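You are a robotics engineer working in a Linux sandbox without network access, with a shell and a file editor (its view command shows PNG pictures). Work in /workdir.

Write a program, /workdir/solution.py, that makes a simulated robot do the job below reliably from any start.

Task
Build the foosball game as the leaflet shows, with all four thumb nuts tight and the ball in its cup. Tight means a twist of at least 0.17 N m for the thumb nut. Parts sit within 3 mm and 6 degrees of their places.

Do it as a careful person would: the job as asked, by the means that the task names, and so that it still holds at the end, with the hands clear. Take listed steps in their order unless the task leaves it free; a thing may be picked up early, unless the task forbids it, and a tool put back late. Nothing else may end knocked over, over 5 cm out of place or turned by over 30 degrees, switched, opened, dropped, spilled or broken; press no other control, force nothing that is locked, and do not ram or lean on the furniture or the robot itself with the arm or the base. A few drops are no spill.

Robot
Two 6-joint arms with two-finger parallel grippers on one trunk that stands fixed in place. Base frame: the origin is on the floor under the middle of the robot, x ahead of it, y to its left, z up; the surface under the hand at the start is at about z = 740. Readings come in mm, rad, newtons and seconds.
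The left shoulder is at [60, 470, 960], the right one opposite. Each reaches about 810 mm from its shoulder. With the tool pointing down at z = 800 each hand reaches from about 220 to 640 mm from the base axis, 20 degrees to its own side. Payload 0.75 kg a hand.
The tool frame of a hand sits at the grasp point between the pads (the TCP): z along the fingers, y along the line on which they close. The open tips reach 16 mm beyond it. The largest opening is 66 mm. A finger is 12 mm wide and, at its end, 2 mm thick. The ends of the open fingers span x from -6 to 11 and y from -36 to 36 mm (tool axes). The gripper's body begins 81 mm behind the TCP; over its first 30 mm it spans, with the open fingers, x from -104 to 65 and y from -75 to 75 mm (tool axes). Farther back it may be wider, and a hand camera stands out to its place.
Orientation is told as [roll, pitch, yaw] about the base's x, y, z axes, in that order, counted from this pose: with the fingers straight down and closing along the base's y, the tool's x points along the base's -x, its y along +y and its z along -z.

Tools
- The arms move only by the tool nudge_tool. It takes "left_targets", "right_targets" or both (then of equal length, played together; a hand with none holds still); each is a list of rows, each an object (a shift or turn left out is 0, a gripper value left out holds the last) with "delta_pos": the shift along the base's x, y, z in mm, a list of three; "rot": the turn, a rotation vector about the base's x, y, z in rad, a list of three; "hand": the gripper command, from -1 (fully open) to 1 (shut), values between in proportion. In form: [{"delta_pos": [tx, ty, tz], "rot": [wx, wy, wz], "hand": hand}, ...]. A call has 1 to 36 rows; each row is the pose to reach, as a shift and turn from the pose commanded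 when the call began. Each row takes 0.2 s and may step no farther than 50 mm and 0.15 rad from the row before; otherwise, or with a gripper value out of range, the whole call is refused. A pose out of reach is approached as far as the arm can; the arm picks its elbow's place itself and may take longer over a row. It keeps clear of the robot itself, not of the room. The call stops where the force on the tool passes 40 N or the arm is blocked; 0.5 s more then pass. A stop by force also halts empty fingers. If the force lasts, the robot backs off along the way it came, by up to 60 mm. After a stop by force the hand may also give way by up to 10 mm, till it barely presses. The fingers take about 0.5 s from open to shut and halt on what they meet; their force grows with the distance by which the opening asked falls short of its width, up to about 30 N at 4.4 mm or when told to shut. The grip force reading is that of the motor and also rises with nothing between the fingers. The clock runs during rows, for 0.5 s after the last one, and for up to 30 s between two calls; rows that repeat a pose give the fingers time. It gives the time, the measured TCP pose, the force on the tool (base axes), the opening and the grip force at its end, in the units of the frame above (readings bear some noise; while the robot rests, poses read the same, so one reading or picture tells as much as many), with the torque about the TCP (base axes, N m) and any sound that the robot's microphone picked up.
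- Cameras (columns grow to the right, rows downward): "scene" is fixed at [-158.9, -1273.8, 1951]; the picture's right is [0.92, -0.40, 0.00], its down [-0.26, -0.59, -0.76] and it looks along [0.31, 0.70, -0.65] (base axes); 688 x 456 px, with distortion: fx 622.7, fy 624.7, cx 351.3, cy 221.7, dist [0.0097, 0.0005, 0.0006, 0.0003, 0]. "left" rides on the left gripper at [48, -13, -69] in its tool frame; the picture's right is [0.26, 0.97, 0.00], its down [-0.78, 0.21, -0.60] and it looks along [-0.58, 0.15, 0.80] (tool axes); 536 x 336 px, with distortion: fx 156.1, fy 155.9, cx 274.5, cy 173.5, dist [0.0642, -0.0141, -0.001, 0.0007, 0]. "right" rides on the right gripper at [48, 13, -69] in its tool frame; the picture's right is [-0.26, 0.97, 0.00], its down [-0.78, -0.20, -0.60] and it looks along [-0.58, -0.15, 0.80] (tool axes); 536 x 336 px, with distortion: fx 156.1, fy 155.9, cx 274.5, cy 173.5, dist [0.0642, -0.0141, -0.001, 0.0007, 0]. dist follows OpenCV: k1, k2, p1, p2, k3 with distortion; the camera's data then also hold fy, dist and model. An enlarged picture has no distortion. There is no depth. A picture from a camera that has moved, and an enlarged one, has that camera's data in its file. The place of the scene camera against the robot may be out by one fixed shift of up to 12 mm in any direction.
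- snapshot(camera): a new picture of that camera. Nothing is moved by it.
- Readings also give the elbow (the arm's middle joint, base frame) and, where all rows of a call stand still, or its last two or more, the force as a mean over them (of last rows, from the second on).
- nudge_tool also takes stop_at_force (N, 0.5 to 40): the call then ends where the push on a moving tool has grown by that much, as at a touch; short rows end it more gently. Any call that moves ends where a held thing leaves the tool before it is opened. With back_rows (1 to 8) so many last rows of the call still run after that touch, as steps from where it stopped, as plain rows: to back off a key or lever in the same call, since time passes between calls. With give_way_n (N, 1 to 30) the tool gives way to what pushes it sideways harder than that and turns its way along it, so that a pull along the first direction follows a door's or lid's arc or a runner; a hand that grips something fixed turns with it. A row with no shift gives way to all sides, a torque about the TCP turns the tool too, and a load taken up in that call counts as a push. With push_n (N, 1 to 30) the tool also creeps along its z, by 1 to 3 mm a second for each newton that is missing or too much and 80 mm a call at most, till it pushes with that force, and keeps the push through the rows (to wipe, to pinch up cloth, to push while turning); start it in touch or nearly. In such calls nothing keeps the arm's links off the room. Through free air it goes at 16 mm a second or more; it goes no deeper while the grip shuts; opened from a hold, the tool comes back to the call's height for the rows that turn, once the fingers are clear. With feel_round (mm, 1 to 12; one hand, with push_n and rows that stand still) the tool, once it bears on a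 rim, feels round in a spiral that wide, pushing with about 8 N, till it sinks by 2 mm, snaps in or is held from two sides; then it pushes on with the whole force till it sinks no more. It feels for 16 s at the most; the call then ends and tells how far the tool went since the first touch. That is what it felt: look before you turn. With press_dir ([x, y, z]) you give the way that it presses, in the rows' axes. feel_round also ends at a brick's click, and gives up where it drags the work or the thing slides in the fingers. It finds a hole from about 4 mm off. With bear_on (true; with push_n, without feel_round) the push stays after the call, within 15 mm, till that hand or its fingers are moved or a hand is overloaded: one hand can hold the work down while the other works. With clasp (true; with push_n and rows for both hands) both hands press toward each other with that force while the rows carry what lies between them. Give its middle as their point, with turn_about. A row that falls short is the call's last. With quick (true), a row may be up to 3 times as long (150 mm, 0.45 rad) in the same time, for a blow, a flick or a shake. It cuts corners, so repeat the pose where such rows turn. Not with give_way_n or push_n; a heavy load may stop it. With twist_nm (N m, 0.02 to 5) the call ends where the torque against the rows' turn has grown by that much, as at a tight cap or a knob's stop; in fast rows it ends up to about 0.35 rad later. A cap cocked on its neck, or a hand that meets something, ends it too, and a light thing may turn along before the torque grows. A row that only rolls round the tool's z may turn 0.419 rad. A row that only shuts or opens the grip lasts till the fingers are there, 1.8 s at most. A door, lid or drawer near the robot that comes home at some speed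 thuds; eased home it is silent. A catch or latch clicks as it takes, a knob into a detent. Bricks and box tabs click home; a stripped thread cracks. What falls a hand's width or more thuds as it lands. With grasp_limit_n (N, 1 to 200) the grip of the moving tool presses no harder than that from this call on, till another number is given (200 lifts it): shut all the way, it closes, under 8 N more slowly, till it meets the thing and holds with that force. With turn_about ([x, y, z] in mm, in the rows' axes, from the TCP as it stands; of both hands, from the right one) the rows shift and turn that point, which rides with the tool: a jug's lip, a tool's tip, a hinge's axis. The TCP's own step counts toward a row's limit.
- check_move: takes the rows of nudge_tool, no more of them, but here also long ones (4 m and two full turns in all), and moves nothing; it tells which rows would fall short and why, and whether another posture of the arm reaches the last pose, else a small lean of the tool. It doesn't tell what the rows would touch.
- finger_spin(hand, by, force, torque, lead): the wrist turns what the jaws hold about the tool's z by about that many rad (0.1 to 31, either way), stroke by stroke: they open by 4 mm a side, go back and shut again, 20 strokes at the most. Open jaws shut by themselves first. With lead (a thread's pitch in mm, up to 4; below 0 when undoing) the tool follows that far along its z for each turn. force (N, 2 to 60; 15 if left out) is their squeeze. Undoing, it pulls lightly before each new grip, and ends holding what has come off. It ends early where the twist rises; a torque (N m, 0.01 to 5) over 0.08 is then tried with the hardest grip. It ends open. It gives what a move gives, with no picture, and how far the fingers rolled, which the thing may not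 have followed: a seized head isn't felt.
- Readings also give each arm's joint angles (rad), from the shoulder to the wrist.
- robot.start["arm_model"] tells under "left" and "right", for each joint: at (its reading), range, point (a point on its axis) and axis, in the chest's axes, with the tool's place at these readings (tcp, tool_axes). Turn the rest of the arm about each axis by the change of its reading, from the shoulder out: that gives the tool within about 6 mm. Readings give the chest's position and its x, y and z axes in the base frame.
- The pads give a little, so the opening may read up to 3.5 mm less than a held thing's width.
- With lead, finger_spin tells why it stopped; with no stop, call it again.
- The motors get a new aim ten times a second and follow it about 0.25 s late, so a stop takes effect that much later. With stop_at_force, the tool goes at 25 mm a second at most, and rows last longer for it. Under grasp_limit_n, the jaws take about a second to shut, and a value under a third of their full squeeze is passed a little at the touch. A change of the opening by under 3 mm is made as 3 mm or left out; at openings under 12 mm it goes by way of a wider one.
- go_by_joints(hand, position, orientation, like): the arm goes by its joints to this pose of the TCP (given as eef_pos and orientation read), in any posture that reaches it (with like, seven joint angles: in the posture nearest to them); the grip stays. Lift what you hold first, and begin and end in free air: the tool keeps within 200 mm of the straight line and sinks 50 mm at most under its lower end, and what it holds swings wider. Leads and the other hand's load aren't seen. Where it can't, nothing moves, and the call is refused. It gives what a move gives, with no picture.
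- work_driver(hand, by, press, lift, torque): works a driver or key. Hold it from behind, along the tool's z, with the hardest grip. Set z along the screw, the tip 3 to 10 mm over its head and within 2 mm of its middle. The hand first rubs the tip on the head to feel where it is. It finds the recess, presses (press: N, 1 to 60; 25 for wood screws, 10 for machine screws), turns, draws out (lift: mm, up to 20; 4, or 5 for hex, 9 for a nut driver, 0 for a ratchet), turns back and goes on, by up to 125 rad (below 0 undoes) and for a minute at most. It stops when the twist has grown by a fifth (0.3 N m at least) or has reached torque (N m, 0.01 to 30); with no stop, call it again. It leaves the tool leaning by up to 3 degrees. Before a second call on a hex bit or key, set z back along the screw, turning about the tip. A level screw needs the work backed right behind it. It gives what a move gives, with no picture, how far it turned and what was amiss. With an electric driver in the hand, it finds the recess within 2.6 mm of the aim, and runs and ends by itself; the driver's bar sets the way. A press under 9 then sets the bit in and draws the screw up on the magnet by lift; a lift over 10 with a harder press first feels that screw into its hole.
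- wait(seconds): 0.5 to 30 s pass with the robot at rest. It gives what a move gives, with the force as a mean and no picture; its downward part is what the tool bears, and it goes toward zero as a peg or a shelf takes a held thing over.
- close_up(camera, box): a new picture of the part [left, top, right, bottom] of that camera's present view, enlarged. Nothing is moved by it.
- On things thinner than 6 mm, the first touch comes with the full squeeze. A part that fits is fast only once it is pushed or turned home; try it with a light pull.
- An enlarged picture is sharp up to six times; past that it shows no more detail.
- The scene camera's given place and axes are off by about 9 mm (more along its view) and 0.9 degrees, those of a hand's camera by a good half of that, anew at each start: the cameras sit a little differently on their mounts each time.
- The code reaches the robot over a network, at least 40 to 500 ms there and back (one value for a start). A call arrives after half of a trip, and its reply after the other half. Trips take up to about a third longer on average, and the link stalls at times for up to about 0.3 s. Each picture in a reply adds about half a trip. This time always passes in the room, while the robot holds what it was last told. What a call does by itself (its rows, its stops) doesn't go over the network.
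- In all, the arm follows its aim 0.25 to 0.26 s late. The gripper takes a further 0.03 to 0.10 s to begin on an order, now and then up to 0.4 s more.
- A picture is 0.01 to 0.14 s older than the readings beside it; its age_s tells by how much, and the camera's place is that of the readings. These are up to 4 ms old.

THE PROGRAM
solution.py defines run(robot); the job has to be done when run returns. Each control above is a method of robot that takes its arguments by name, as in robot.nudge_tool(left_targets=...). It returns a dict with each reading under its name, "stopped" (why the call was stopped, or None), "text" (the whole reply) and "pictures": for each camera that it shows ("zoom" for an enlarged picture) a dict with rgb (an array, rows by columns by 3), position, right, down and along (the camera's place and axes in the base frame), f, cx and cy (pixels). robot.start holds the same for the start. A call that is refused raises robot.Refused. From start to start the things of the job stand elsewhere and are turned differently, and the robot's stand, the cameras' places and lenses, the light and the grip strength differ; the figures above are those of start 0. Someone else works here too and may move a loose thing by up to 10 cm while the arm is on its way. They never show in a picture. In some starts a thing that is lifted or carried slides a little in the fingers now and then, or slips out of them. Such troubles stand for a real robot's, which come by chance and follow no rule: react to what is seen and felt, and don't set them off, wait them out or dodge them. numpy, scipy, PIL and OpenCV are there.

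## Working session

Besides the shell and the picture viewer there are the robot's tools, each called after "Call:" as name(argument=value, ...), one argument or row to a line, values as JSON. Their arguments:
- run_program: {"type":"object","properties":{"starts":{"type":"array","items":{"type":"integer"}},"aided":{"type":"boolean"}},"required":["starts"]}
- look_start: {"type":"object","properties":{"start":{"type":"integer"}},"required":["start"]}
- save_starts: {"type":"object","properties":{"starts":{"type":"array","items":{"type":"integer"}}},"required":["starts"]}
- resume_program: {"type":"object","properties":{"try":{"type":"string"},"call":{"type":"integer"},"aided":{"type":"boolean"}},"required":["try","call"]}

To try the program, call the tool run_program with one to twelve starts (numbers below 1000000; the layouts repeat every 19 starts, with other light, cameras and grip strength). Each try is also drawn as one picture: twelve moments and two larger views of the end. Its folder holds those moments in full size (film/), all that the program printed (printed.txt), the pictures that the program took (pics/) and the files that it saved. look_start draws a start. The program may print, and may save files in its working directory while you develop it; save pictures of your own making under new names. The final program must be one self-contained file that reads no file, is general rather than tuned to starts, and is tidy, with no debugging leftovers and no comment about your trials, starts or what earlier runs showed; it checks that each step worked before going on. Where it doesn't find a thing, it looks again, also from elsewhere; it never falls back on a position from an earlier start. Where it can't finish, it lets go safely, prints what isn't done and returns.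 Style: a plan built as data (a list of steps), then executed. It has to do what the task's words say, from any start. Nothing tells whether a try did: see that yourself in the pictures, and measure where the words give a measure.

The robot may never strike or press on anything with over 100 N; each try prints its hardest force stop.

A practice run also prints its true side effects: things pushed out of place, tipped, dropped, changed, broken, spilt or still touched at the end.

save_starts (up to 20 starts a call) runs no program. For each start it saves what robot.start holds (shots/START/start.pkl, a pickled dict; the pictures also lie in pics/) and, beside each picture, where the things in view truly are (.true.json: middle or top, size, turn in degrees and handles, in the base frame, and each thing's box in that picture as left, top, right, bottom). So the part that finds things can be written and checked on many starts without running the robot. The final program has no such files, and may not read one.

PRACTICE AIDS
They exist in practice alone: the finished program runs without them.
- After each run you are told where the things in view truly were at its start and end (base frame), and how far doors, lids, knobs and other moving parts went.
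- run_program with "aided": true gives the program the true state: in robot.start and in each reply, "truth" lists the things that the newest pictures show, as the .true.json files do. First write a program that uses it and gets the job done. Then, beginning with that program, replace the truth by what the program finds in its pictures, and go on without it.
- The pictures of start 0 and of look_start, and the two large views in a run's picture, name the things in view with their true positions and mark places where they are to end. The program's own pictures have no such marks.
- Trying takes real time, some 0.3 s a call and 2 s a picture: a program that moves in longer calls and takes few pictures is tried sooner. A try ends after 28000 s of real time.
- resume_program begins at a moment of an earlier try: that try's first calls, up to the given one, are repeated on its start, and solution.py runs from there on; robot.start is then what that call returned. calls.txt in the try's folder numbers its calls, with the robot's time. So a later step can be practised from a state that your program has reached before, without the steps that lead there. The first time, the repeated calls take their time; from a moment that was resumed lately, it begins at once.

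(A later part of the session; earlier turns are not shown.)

```bash
cd /workdir; cat src/l_station.py src/d_kinds.py; cat dev/stub.py dev/harness.py
```

```text
# ---------------------------------------------------------------- where the cabinet should stand
#
# The arms don't reach every seat where the cabinet first stands, so a hand draws it by a stud or pin.
# A station is the cabinet's centre, as a complex number, and its yaw.

TOW_STEP, TOW_REACH, TOW_RADIUS = 15.0, 655.0, 150.0
NUT_GRIP = 20.0


def flat(points):
    return points[..., 0] + 1j * points[..., 1]


def station_of(place):
    return np.array([flat(place[:3, 3])]), np.array([yaw_of(place)])


def towed(centres, yaws, pins, shifts):
    """The stations after pins are drawn by small shifts: the cabinet trails behind them on its feet."""
    levers = pins * np.exp(1j * yaws)
    turned = yaws + (levers.conjugate() * shifts).imag / (TOW_RADIUS ** 2 + np.abs(levers) ** 2)
    return centres + levers + shifts - pins * np.exp(1j * turned), turned


@functools.lru_cache(maxsize=None)
def ways_into(step):
    """The grasps, tool poses in the cabinet's frame and costs with which a step's thing can be seated."""
    frame = flat_pose(500, 0, TABLE)
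    there = [(s.kind.shape, frame @ s.seat) for s in PLAN if s.stage <= step.stage and s is not step]
    grasps = grasps_of(step.kind)
    relief = Relief([(CABINET, frame)] + there)
    grasp, tools, costs = Ends(None, grasps, *seatings(step.kind, frame @ step.release, step.kind.rolls), relief, steepest=STEEP).all
    good = np.isfinite(costs)
    return grasp[good], inverse(frame) @ tools[good], (costs + grasps.costs[grasp])[good]


class Need:
    """What one piece of work costs at each station.

    It is done at a point; its options are (arm, wrists, costs), all in the cabinet's frame.
    `margin` is the reach to spare that it wants.
    """

    def __init__(self, point, options, margin=4.0):
        self.point, self.options, self.margin = flat(point), [], margin
        for arm, wrists, costs in options:
            order = np.argsort(costs)
            kept = order[np.unique(np.rint(wrists[order, :2] / 22), axis=0, return_index=True)[1]]
            kept = kept[costs[kept] < costs.min(initial=np.inf) + 7]
            self.options.append((arm.link, wrists[kept], costs[kept]))

    @classmethod
    def to_seat(cls, step, arms, table, relay_cost, margin):
        grasp, tools, costs = ways_into(step)
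        kind, options = step.kind, []
        relay = np.full(len(grasps_of(kind).tools), relay_cost + (7 if kind.shape.slender else 2))
        scenes = [(*takings(thing), table.relief(thing)) for thing in table.loose if thing.kind is kind]
        for arm in arms:
            picks = np.min([relay] + [Ends(arm, grasps_of(kind), *scene).cost for scene in scenes], axis=0)
            options.append((arm, arm.link.wrist(tools) + EZ * 27, costs + picks[grasp]))
        return cls(step.seat[:3, 3], options, margin)

    @classmethod
    def to_take(cls, thing, arms, table):
        """For a thing that is in the cabinet."""
        _, tools, costs = Ends(None, grasps_of(thing.kind), *takings(thing), table.relief(thing)).all
        local, good = inverse(table.cabinet.pose), np.isfinite(costs)
        return cls(apply(local, thing.middle), [(arm, arm.link.wrist(local @ tools[good]) + EZ * 27, 0.5 * costs[good]) for arm in arms])

    @classmethod
    def to_tighten(cls, step, arms):
        point = step.seat[:3, 3]
        return cls(point, [(arm, point[None] + EZ * (NUT_GRIP + arm.link.hand), np.zeros(1)) for arm in arms])

    def cost(self, centres, yaws):
        best = np.full(len(centres), np.inf)
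        for link, wrists, costs in self.options:
            across = np.abs(centres[:, None] + np.exp(1j * yaws)[:, None] * flat(wrists) - flat(link.shoulder))
            spare = link.longest - np.hypot(across, TABLE + wrists[:, 2] - link.shoulder[2])
            prices = np.interp(spare, (-400, -3, 0.3 * self.margin, self.margin, self.margin + 15), (100, 25, 7, 1.2, 0))
            best = np.minimum(best, (costs + prices).min(1, initial=100))
        return best + np.interp((centres + np.exp(1j * yaws) * self.point).real - STAND_FRONT, (0, 58, 68), (40, 14, 0))


class Berth:
    """What it costs that the cabinet leaves a hand too little room round a loose thing."""

    def __init__(self, thing):
        self.points = flat(thing.corners())

    def cost(self, centres, yaws):
        local = (self.points - centres[:, None]) * np.exp(-1j * yaws)[:, None]
        gaps = np.hypot(np.maximum(np.abs(local.real) - 150, 0), np.maximum(np.abs(local.imag) - 85, 0))
        return np.interp(gaps.min(1), (0, 110), (12, 0))


def hemmed_in(thing, arms, table):
    """Whether the cabinet keeps the hands from a thing that lies beside it."""
    costs = [min(Ends(arm, grasps_of(thing.kind), *takings(thing), relief).cost.min() for arm in arms)
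             for relief in (table.relief(thing), table.relief(thing, *table.assembly))]
    return thing not in table.inside() and costs[0] > costs[1] + 4


class Hazards:
    """What it costs that the cabinet, with its rods, comes near other things or near the table's edge."""

    SIDE = np.r_[np.linspace(-147, 147, 25) + 85j, 147 + 1j * np.linspace(-85, 85, 14), 174 + 1j * np.linspace(-33, 33, 6),
                 160 + 33j, 160 - 33j]
    FOOT = np.array([147 + 85j, 122 + 85j, 147 + 60j, 122 + 60j])
    OUTLINES = ((5, np.r_[FOOT, -FOOT, FOOT.conj(), -FOOT.conj()]), (13, np.r_[SIDE, -SIDE]), (50, np.array([-10, 10]) - 112j),
                (63, flat(grid((-105, 35), (-160, -140, -120))) * np.array([[1], [-1]])))

    def __init__(self, table):
        heights = table.relief(*table.assembly, *table.loose).layer(0)
        parts = Relief([thing.body for thing in table.loose if thing not in table.inside()]).layer(16)
        heights[parts > Relief([]).layer(16)] = np.inf
        self.borders, self.maps = table.borders, []
        for level, _ in self.OUTLINES:
            clear = (heights < TABLE + level).astype(np.uint8)
            outside, inside = (CELL * cv2.distanceTransform(mask, cv2.DIST_L2, 5) for mask in (clear, 1 - clear))
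            self.maps.append(5 * np.exp(-outside / 4) + inside)

    def cost(self, centres, yaws):
        turns, worst = np.exp(1j * yaws)[:, None], []
        for (_, outline), prices in zip(self.OUTLINES, self.maps):
            cells = (centres[:, None] + turns * outline.ravel() - flat(MAP_ORIGIN)) / CELL + (0.5 + 0.5j)
            worst.append(prices[cells.real.astype(int).clip(0, MAP_SIZE[0] - 1), cells.imag.astype(int).clip(0, MAP_SIZE[1] - 1)].max(1))
        feet = centres[:, None] + turns * flat(block((-134.5, -72.5), (134.5, 72.5)))
        return np.max(worst, axis=0) + np.interp(inset(self.borders, feet.real, feet.imag).min(1), (-100, 0, 8, 20), (200, 5, 0.6, 0))


def plan_tow(table, arms, firm, later, made, held, former):
    """The best series of pulls, each as (pin, heading, number of steps); it is empty if the cabinet best stays.

    The firm needs have to be met; for the later ones it could be moved again. The more pulls have been `made`,
    the more another has to gain. `held` is a pin in the hand. The rest of the `former` series stays in the race.
    """
    def burden(centres, yaws):
        return (sum(2 * need.cost(centres, yaws) for need in firm + [hazards])
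                + sum(np.interp(need.cost(centres, yaws), (0, 7, 25, 100), (0, 7, 8, 16)) for need in later))

    hazards, tops = Hazards(table), apply(table.cabinet.pose, PINS)
    moves = grid(np.nonzero(table.relief().under(tops) < tops[:, 2] + 1)[0], np.arange(0, 360, 30)).astype(int)
    centres, yaws = station_of(table.cabinet.pose)
    spent, series, seen = np.array([0.4 + 0.15 * made if made else 3.0]), np.zeros((1, 0, 3), int), {}
    best = burden(centres, yaws)[0] - 0.3, []
    for depth in range(10 if len(moves) else 0):
        pins, headings = np.tile(moves, (len(centres), 1)).T
        centres, yaws, spent, series = (np.repeat(v, len(moves), 0) for v in (centres, yaws, spent, series))
        spent, shifts = spent + (1.0 if depth else 1.0 * (pins != held)), TOW_STEP * np.exp(1j * headings * DEG)
        begin, reached = centres + flat(PINS[pins]) * np.exp(1j * yaws), []
        for count in range(1, 7):
            centres, yaws = towed(centres, yaws, flat(PINS[pins]), shifts)
            farthest = np.min([np.maximum(np.abs(begin - flat(arm.link.shoulder)),
                                         np.abs(begin + count * shifts - flat(arm.link.shoulder))) for arm in arms], axis=0)
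            spent = spent + 0.1 + hazards.cost(centres, yaws) + np.where(farthest > TOW_REACH, 1e3, 0)
            reached.append((centres, yaws, spent, np.hstack([series, np.c_[pins, headings, 0 * pins + count][:, None]])))
        centres, yaws, spent, series = map(np.concatenate, zip(*reached))
        cells = np.rint(np.c_[centres.real / 9, centres.imag / 9, yaws / (4 * DEG)]) @ (1, 1e3, 1e6)
        order = np.argsort(spent)
        order = order[spent[order] < min(best[0], 1e3)]
        loyal = np.nonzero((series == former[:depth + 1]).all((1, 2)))[0].tolist() if depth < len(former) else []
        kept = np.array(loyal + [k for k in order[np.unique(cells[order], return_index=True)[1]] if spent[k] < seen.get(cells[k], 1e3)], int)
        if not len(kept):
            break
        seen.update(zip(cells[kept], spent[kept]))
        totals = spent[kept] + burden(centres[kept], yaws[kept])
        if totals.min() < best[0]:
            best = totals.min(), series[kept[totals.argmin()]].tolist()
        totals[:len(loyal)] = 0
        kept = kept[np.argsort(totals)[:120]]
        centres, yaws, spent, series = centres[kept], yaws[kept], spent[kept], series[kept]
    record("series", None, total=best[0], series=best[1])
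    return best[1]


class Gate:
    """A level on a thing's way down to its seat, at which some of its points must be well aimed.

    points: x, y, whether a miss along x and along y counts, and how large it may be.
    depths: how far below the level the thing has to be seen, stage by stage, to count as through.
    """

    def __init__(self, level, points, depths=(1.6,)):
        self.level, self.points, self.depths = level, points, depths

    def misses(self, offsets):
        """By how much its points are off, in the directions that count, at these offsets."""
        x, y, yaw = np.moveaxis(offsets, -1, 0)
        return [np.hypot(along * (x - yaw * py), across * (y + yaw * px)) for px, py, along, across, _ in self.points]

    def excesses(self, offsets):
        return [miss - point[4] for miss, point in zip(self.misses(offsets), self.points)]

    def depth(self, place):
        """How far the highest of its points is below its level."""
        return self.level - apply(place, [(x, y, 0) for x, y, *_ in self.points])[:, 2].max()


class Kind:
    """What is known of one sort of thing.

    key: the colour that gives it away. rests: the directions in it that may point up.
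    twins: in how many turns about z it is the same. grips: point, closing line, width, cost.
    gates: the narrow places on its way down to its seat.
    marks: points of which the camera should see one while the thing is held.
    rolls: by how much it may be turned about x when it is put in its place.
    tips: further directions that may point up when it leans on something.
    leans: from which angles it falls back to its first rest.
    guises: turns about its middle, after which its outline may look much the same.
    play: how far off along x, y and z it may seem when it is in its place.
    square: it is large and stands level on the table, about square to the robot.
    sure: how well a find from afar has to match to be believed; shadows mimic what is small and black.
    """

    def __init__(self, name, shape, key, count=1, rests=(EZ,), twins=1, grips=(), gates=(), marks=(),
                 rolls=(0,), tips=(), leans=(12, 24), guises=(), play=2.3, square=False, sure=0.57):
        self.name, self.shape, self.key, self.count, self.square = name, shape, MATERIAL[key], count, square
        self.rests, self.twins, self.play, self.sure, self.large = unit(rests), spins(twins), play, sure, shape.reach > 100
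        self.grips, self.gates, self.marks, self.tips, self.leans = grips, gates, marks, tips, leans
        self.skin = np.vstack([shape.corners, shape.edges[::4, :3]])
        self.bulk = grid(*(np.linspace(a, b, int((b - a) / 20) + 2) for a, b in zip(shape.low, shape.high)))
        self.rolls = np.array([pose(rotation=turn(EX * roll * DEG)) for roll in rolls])
        self.guises = [pose(shape.middle, rotation) @ pose(-shape.middle) for rotation in guises]

    def resting(self, up):
        """Its pose on a level at height 0 with this direction up."""
        rotation = swing(up, EZ)
        return pose(-EZ * (self.shape.corners @ rotation[2]).min(), rotation)

    def settled(self, place):
        """The number of the rest to which it falls when it is let go at this pose, and its pose then."""
        nearness = (place @ self.twins)[:, 2, :3] @ self.rests.T + 0.2 * (np.arange(len(self.rests)) == 0)
        twin, rest = np.unravel_index(nearness.argmax(), nearness.shape)
        rotation = (place @ self.twins[twin])[:3, :3]
        return int(rest), pose(place[:3, 3], swing(rotation @ self.rests[rest], EZ) @ rotation)

    def sway(self, place):
        """The doubt about the pose of a thing that rolls freely about its x."""
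        return spread((10 * (len(self.rolls) > 1), 0, 0), 0, place)


class Thing:
    """One thing on the table, at the pose where it was last seen."""

    def __init__(self, kind, place):
        self.kind, self.pose = kind, place

    @property
    def body(self):
        return self.kind.shape, self.pose

    @property
    def middle(self):
        return apply(self.pose, self.kind.shape.middle)

    def corners(self, margin=0.0):
        return apply(self.pose, block(self.kind.shape.low - margin, self.kind.shape.high + margin))

    def spans(self, point, margin):
        """Whether a point is within a margin of its box."""
        shape = self.kind.shape
        return (np.abs(apply(inverse(self.pose), point) - shape.middle) < (shape.high - shape.low) / 2 + margin).all()


def rod_kind(colour, role):
    men = (0,) if role == "keeper" else (-34, 34)
    places = (-40, -30, -20, 22) if role == "keeper" else (-14, -5, 5, 14)
    grips = [(EX * x, turn(EX * roll * DEG) @ EY, 7, 0.015 * abs(x + 20)) for x in places for roll in range(0, 180, 15)]
    return Kind(f"{colour} {role} rod", rod_shape(colour, men), colour, rests=(EZ, EY, -EY), grips=grips,
                gates=[Gate(11.3, [(s * 79, 0, 0, 1, 3.0) for s in SIDES] + [(0, 0, 1, 0, 1.5)])],
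                rolls=(-30, -15, 0) + ((8,) if role == "keeper" else (15, 30)), play=(5, 4, 4))


def bar_kind(colour):
    grips = [((x, 0, 7), EY, 16, 0.02 * abs(x)) for x in range(-24, 25, 12)] + [((x, 0, 8.6), EY, 16, 0.6) for x in (-18, 0, 18)]
    grips += [((0, 0, 12), EZ, 24.5, 1.0)] + [((s * 47, 0, 5.4), EZ, 10.8, 1.2) for s in SIDES]
    return Kind(f"{colour} score bar", bar_shape(colour), colour, rests=(EZ, EY), twins=2, grips=grips, leans=(34, 40),
                gates=[Gate(9.0, [(s * 43, 0, 1, 1, 1.5) for s in SIDES])])


GOAL = Kind("goal", goal_shape(), "white", 2, (EZ, EY, EX), tips=[unit((s, 0, 0.9)) for s in SIDES], sure=0.7,
            grips=[((x, 0, 44), EY, 54, 0.02 * abs(x)) for x in (-8, 0, 5, 9)]
            + [((0, y, 46), EX, 32, 0.5 + 0.02 * abs(y)) for y in (-12, 0, 12)],
            gates=[Gate(57.0, [(-11, -27, 0, 1, 0.8), (-16, 27, 0, 1, 0.8)], (1.6, 5.5)),
                   Gate(8.6, [(s * 16, s * 27, 1, 0, 0.9) for s in SIDES] + [(16, 0, 0, 1, 0.7)], (1.6, 7.0))])
RODS = {(colour, role): rod_kind(colour, role) for colour in ("red", "blue") for role in ("keeper", "forward")}
RAIL = Kind("rail", rail_shape(), "rail", 2, (EZ, EY), 2, leans=(40, 46), guises=[turn(EX * s * 22 * DEG) for s in SIDES],
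            grips=[((x, 0, 7), EY, 18, 0.6 * abs(x / 26) ** 3) for x in range(-39, 40, 13)]
            + [((x, 0, 6), EZ, 12, 0.6 * abs(x / 26) ** 3) for x in (-26, 0, 26)],
            marks=[(s * STUD[0], 0, RAIL_HEIGHT) for s in SIDES],
            gates=[Gate(21.0, [(s * STUD[0], 0, 1, 1, 1.2) for s in SIDES], (1.6, 4.5))])
NUT = Kind("thumb nut", nut_shape(), "black", 4, (EZ, (0.74, 0, 0.67), EX, -EZ), 24, sure=0.68,
           grips=[(EZ * 10.4, EY, 24, 0.0), (EZ * 7.5, EY, 24, 2.5), (EZ * 8, EZ, 16, 3.0)],
           guises=[spin[:3, :3] @ turn(EX * tilt * DEG) for tilt, count in ((28, 6), (58, 8), (152, 4), (180, 1)) for spin in spins(count)],
           gates=[Gate(3.0, [(0, 0, 1, 1, 0.85)] + [(5 * s, 5 * t, 0, 0, 2) for s in SIDES for t in SIDES], (2.0,))])
BARS = {colour: bar_kind(colour) for colour in ("red", "blue")}
BALL = Kind("ball", Shape([sphere("yellow", (0, 0, 0), BALL_RADIUS)]), "yellow", twins=24, play=5.0,
            grips=[((0, 0, 0), EY, 18, 0.0), ((0, 0, 2.3), EY, 18, 2.0)], gates=[Gate(0.0, [(0, 0, 1, 1, 2.2)], ())])
FRAME = Kind("cabinet", CABINET, "pitch")
LEAFLET = Kind("leaflet", leaflet_shape(), "white", square=True)
TRAY = Kind("tray", tray_shape(), "board", square=True)
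RACK = Kind("rack", rack_shape(), "board", square=True)
PIN = Kind("pin", Shape([cylinder("steel", EZ * -9, EZ * 0, 2.8), cylinder("wood", EZ * -20, EZ * -9, 30)]), "steel", twins=24,
           grips=[(EZ * z, EY, 5.5, 0.0) for z in (0.3, -1.5)])
PINS = np.array([(s * x, t * y, z) for x, y, z in ((*STUD, STUD_TOP), (141, 43, PIN_TOP)) for s in SIDES for t in SIDES])


# ---------------------------------------------------------------- the plan

class Step:
    """Puts a thing in its seat, given in the cabinet's frame. Steps of one stage may go in any order.

    The thing is let go `above` its seat; a screwed thing is then turned down and tightened.
    """

    def __init__(self, stage, title, kind, seat, above=0.0, screwed=False):
        self.stage, self.title, self.kind, self.above, self.screwed = stage, title, kind, above, screwed
        self.seat = flat_pose(*seat[:3], seat[3] * DEG)
        self.release = shifted(self.seat, EZ * above)


PLAN = [
    Step(1, "goal at the red end", GOAL, (-151.8, 0, POCKET_FLOOR, 180)),
    Step(1, "goal at the blue end", GOAL, (151.8, 0, POCKET_FLOOR, 0)),
    Step(2, "red keeper rod", RODS["red", "keeper"], (-105, 0, ROD_LEVEL, 90)),
    Step(2, "red forward rod", RODS["red", "forward"], (35, 0, ROD_LEVEL, 90)),
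    Step(3, "blue keeper rod", RODS["blue", "keeper"], (105, 0, ROD_LEVEL, -90)),
    Step(3, "blue forward rod", RODS["blue", "forward"], (-35, 0, ROD_LEVEL, -90)),
    Step(4, "rail on the cup's side", RAIL, (0, -STUD[1], WALL_TOP, 0)),
    Step(4, "rail on the plain side", RAIL, (0, STUD[1], WALL_TOP, 0)),
    Step(5, "nut at the red end, cup's side", NUT, (-STUD[0], -STUD[1], RAIL_TOP, 0), above=6.0, screwed=True),
    Step(5, "nut at the blue end, cup's side", NUT, (STUD[0], -STUD[1], RAIL_TOP, 0), above=6.0, screwed=True),
    Step(5, "nut at the red end, plain side", NUT, (-STUD[0], STUD[1], RAIL_TOP, 0), above=6.0, screwed=True),
    Step(5, "nut at the blue end, plain side", NUT, (STUD[0], STUD[1], RAIL_TOP, 0), above=6.0, screwed=True),
    Step(6, "red score bar", BARS["red"], (-141, 0, WALL_TOP, 90)),
    Step(6, "blue score bar", BARS["blue"], (141, 0, WALL_TOP, 90)),
    Step(7, "ball in its cup", BALL, (0, -98.3, 67.0, 0), above=7.0),
]
SLIDING = [step for step in PLAN if step.kind in RODS.values()]


@functools.lru_cache(maxsize=None)
def built(steps):
    """The cabinet with the things of these steps in their seats, as one kind of thing."""
    solids = [solid.placed(step.seat) for step in steps for solid in step.kind.shape.solids]
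    return Kind("cabinet", Shape(CABINET.solids + solids, CABINET.lines), "pitch")
import sys; sys.path.insert(0,'/workdir/dev')
import harness as H, builtins
H.F.print=lambda t: builtins.print(t.replace('; the commanded pose is now the measured one','').replace('stopped in row','row')[:110])
def hook(tag,x):
    if tag=='trouble':
        hook.n=getattr(hook,'n',0)+1
        if hook.n>=12: raise H.Stop()
def run(robot): H.main(robot,hook=hook)
"""dev runner: loads src as a module, logs record() calls, saves checkpoints, resumes from them"""
import sys,types,pickle,os,time,glob,io,traceback
sys.path.insert(0,'/workdir/dev')
from load import load
F=types.ModuleType('foos'); sys.modules['foos']=F; load(F.__dict__)
import numpy as np, cv2
F.PARTS=[F.RAIL,*F.BARS.values(),*F.RODS.values(),F.GOAL,F.NUT,F.BALL]
np.set_printoptions(linewidth=250,suppress=True,precision=2)
def constants():
    C={}
    for k in F.PARTS+[F.FRAME,F.LEAFLET,F.TRAY,F.RACK,F.PIN]: C['K'+k.name]=k; C['S'+k.name]=k.shape
    for s in F.PLAN: C['P'+s.title]=s
    C['finger']=F.FINGER; C['shadow']=F.FINGER_SHADOW
    return C
class Stop(BaseException): pass
class Robot:
    def __init__(s,robot,n=0): s.r=robot; s.n=n; s.start=robot.start; s.Refused=robot.Refused; s.t=0; s.truth=None; s.last=None
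    def __getattr__(s,name):
        def call(**k):
            s.n+=1; r=getattr(s.r,name)(**k); s.t=r.get('time_s',s.t)
            if r.get('truth'): s.truth=r['truth']
            if name=='nudge_tool':
                s.last=r
                L=[l for l in r['text'].split('\n') if not l.startswith(('left_','right_','chest','time_s','truth','left joints','right joints','stops so far','stopped in'))]
                if r['stopped'] or r.get('sound'): log('reply',stopped=r['stopped'],sound=r.get('sound'))
                if L: log('text',said=' | '.join(L)[:260])
            return r
        return call
R=None; N=[0]; LOG=None; HOOK=None
def dump(obj,path):
    ids={id(v):k for k,v in constants().items()}
    class P(pickle.Pickler):
        def persistent_id(s,o): return 'robot' if isinstance(o,Robot) else ids.get(id(o))
    P(open(path,'wb')).dump(obj)
def undump(path,robot=None):
    C=constants(); C['robot']=robot
    class U(pickle.Unpickler):
        def persistent_load(s,k): return C[k]
    return U(open(path,'rb')).load()
def fmt(v):
    if isinstance(v,np.ndarray) and v.shape==(4,4): return '(%.1f,%.1f,%.1f|%.0f t%.0f)'%(*v[:3,3],np.degrees(np.arctan2(v[1,0],v[0,0])),np.degrees(np.arccos(min(1,abs(v[2,2])))))
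    if isinstance(v,np.ndarray) and v.shape==(6,): return str(v/([F.DEG]*3+[1]*3))
    if isinstance(v,(float,np.floating)): return '%.3f'%v if abs(v)<0.1 else '%.2f'%v
    if isinstance(v,(complex,np.complexfloating)): return '(%.0f,%.0f)'%(v.real,v.imag)
    if isinstance(v,F.Kind): return v.name
    return str(v)
def log(tag,**info):
    LOG.write('c%d t%.0f %s %s\n'%(R.n,R.t,tag,' '.join('%s=%s'%(k,fmt(v)) for k,v in info.items()))); LOG.flush()
AIDED=[False]
def judge(b,final=False):
    """true offsets of the seated parts"""
    if not AIDED[0]: return
    T=R.snapshot(camera='scene').get('truth'); T=T['things'] if isinstance(T,dict) else T
    cab=[t for t in T if 'cabinet' in t['name']]
    if not cab: return
    c=F.flat_pose(*cab[0]['centre'][:2],740,cab[0]['yaw']*F.DEG)@F.pose((0,13.4,0)); out=[]
    for step in b.table.seated:
        want=F.apply(step.seat,step.kind.shape.middle); name={'rail':'side rail','ball':'yellow ball'}.get(step.kind.name,step.kind.name)
        ts=[(F.apply(F.inverse(c),t['centre'])-want,t) for t in T if t['name']==name]
        if not ts: continue
        d,t=min(ts,key=lambda x:np.linalg.norm(x[0]))
        if np.abs(d).max()>2.2 or t.get('tilt',0)>2: out.append('%s %s t%s'%(step.title,np.rint(d).astype(int).tolist(),t.get('tilt')))
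    log('TRUTH',off='; '.join(out))
    if final: print('off:','; '.join(out))
def record(tag,views,bodies=(),**info):
    if tag=='tow': return
    if tag=='checkpoint':
        b=info['builder']; judge(b); dump(b,'ck%d.pkl'%R.n); log('CHECKPOINT',done=len(b.done),cpu=int(time.process_time()))
        if HOOK: HOOK(tag,b)
        return
    if views is not None:
        views=views if isinstance(views,list) else [views]
        for v in views:
            if not hasattr(v,'file'):
                v.file='v%d.jpg'%N[0]; cv2.imwrite('rec/'+v.file,v.rgb[...,::-1],[1,96]); N[0]+=1
        rid=len(os.listdir('rec/i'))
        dump(dict(tag=tag,info=info,bodies=list(bodies),views=[dict(file=v.file,f=v.f,centre=v.centre,pose=v.pose,fingers=v.fingers,tint=v.tint) for v in views]),'rec/i/%d.pkl'%rid)
        info=dict(info,**({'at':bodies[0][1]} if len(bodies) and bodies[0][1] is not None else {})); tag='#%d %s'%(rid,tag)
    log(tag,**info)
    if HOOK: HOOK(tag,info)
F.record=record
def main(robot,resume=None,hook=None,body=None):
    """resume=(run folder, call)"""
    global R,LOG,HOOK
    os.makedirs('rec/i',exist_ok=True); LOG=open('log.txt','w'); HOOK=hook; R=Robot(robot,resume[1] if resume else 0)
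    AIDED[0]='truth' in robot.start; b=None
    try:
        if resume:
            b=undump('/workdir/runs/%s/ck%d.pkl'%resume,R); b.prepare=lambda: b.__dict__.pop('prepare')
            b.table.__dict__.setdefault('phantoms',[])
        else: b=F.Builder(R)
        if body: body(b)
        else:
            b.build(); print('left:',[s.title for s in b.waiting])
    except Stop: print('stopped')
    except Exception: print(traceback.format_exc()[-900:])
    if b is not None: judge(b,True); print('done',len(b.done))
    print('calls',R.n,'t',int(R.t),'cpu',int(time.process_time()))
```

```bash
cd /workdir; cat dev/lg.sh dev/tr.sh; ls runs | tail -14; for s in 72 74 67 66; do echo == $s; grep -h 'trouble\|reply' runs/057_start$s/log.txt | cut -c1-170; done
```

```text
#!/bin/bash
# lg.sh RUN [from] [to] : compact log
d=/workdir/runs/$1
awk -v a=${2:-0} -v b=${3:-99999} '{c=substr($1,2)+0; if(c>=a&&c<=b)print}' $d/log.txt | grep -v ' cabinet share=0.[789]' | grep -v "${SKIP:-dipped}" | sed 's/at=//; s/count=[0-9.]* //; s/stopped in row.*grew.*one/TWIST/; s/quality=/q=/; s/share=/s=/; s/kind=//; s/  */ /g; s/-0\. /0 /g' | cut -c1-${W:-170}
#!/bin/bash
# tr.sh RUN [lines before] [first] [last]: the lines before each trouble
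d=/workdir/runs/$1
grep -v "${SKIP:-dipped\|hauled\|kept\|CHECKP}" $d/log.txt | sed 's/at=//; s/count=[0-9.]* //; s/stopped in row.*grew.*/TWIST/; s/quality=/q=/; s/share=/s=/; s/kind=//; s/  */ /g; s/-0\. /0 /g; s/ t[0-9]* / /; s/text=//' | cut -c1-${W:-140} | awk -v B=${2:-5} -v F=${3:-1} -v L=${4:-99} '{buf[NR]=$0} / trouble /{n++; if(n>=F&&n<=L){for(i=(NR-B>last?NR-B:last+1);i<=NR;i++)print buf[i]; print "--"}; last=NR}'
057_start64
057_start65
057_start66
057_start67
057_start68
057_start69
057_start70
057_start71
057_start72
057_start73
057_start74
057_start75
m12.pkl
m2.pkl
== 72
c224 t390 trouble text=the goal can't be seated as it is held
c301 t507 trouble text=the right hand is held up
c479 t764 trouble text=the goal would not go in
c579 t948 trouble text=the right hand is held up
c987 t1574 trouble text=no hand can bring a rail to its seat
c999 t1598 trouble text=no hand can bring a rail to its seat
c1010 t1618 trouble text=no hand can bring a rail to its seat
c1740 t2675 trouble text=the thumb nut would not go in
c2208 t3332 trouble text=the blue score bar does not get nearer to its seat
c2326 t3529 trouble text=the blue score bar does not get nearer to its seat
c2376 t3614 trouble text=the fingers did not get the blue score bar
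c2516 t3849 trouble text=the blue score bar does not get nearer to its seat
== 74
c1550 t2438 trouble text=no hand can bring a red score bar to its seat
c1605 t2556 reply stopped=stopped in row 4 (left hand): the force on the tool passed its limit at 40 N (the readings are from after the stop); the commanded pose is now t
c1606 t2557 trouble text=the left arm was stopped: stopped in row 4 (left hand): the force on the tool passed its limit at 40 N (the readings are from after the stop); th
c1608 t2561 reply stopped=stopped in row 4 (left hand): the force on the tool passed its limit at 40 N (the readings are from after the stop); the commanded pose is now t
c1609 t2562 trouble text=the left arm was stopped: stopped in row 4 (left hand): the force on the tool passed its limit at 40 N (the readings are from after the stop); th
== 67
c1298 t2171 trouble text=no hand can take hold of the cabinet
c1348 t2243 trouble text=no hand can take hold of the cabinet
c1373 t2281 trouble text=no hand can take hold of the cabinet
== 66
c617 t1032 trouble text=the goal would not go in
c855 t1453 trouble text=the blue keeper rod is not in its seat
c1011 t1740 trouble text=the rail is not in its seat
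c1990 t3416 trouble text=the cabinet is not where it was
c2014 t3452 trouble text=the cabinet is not where it was
```

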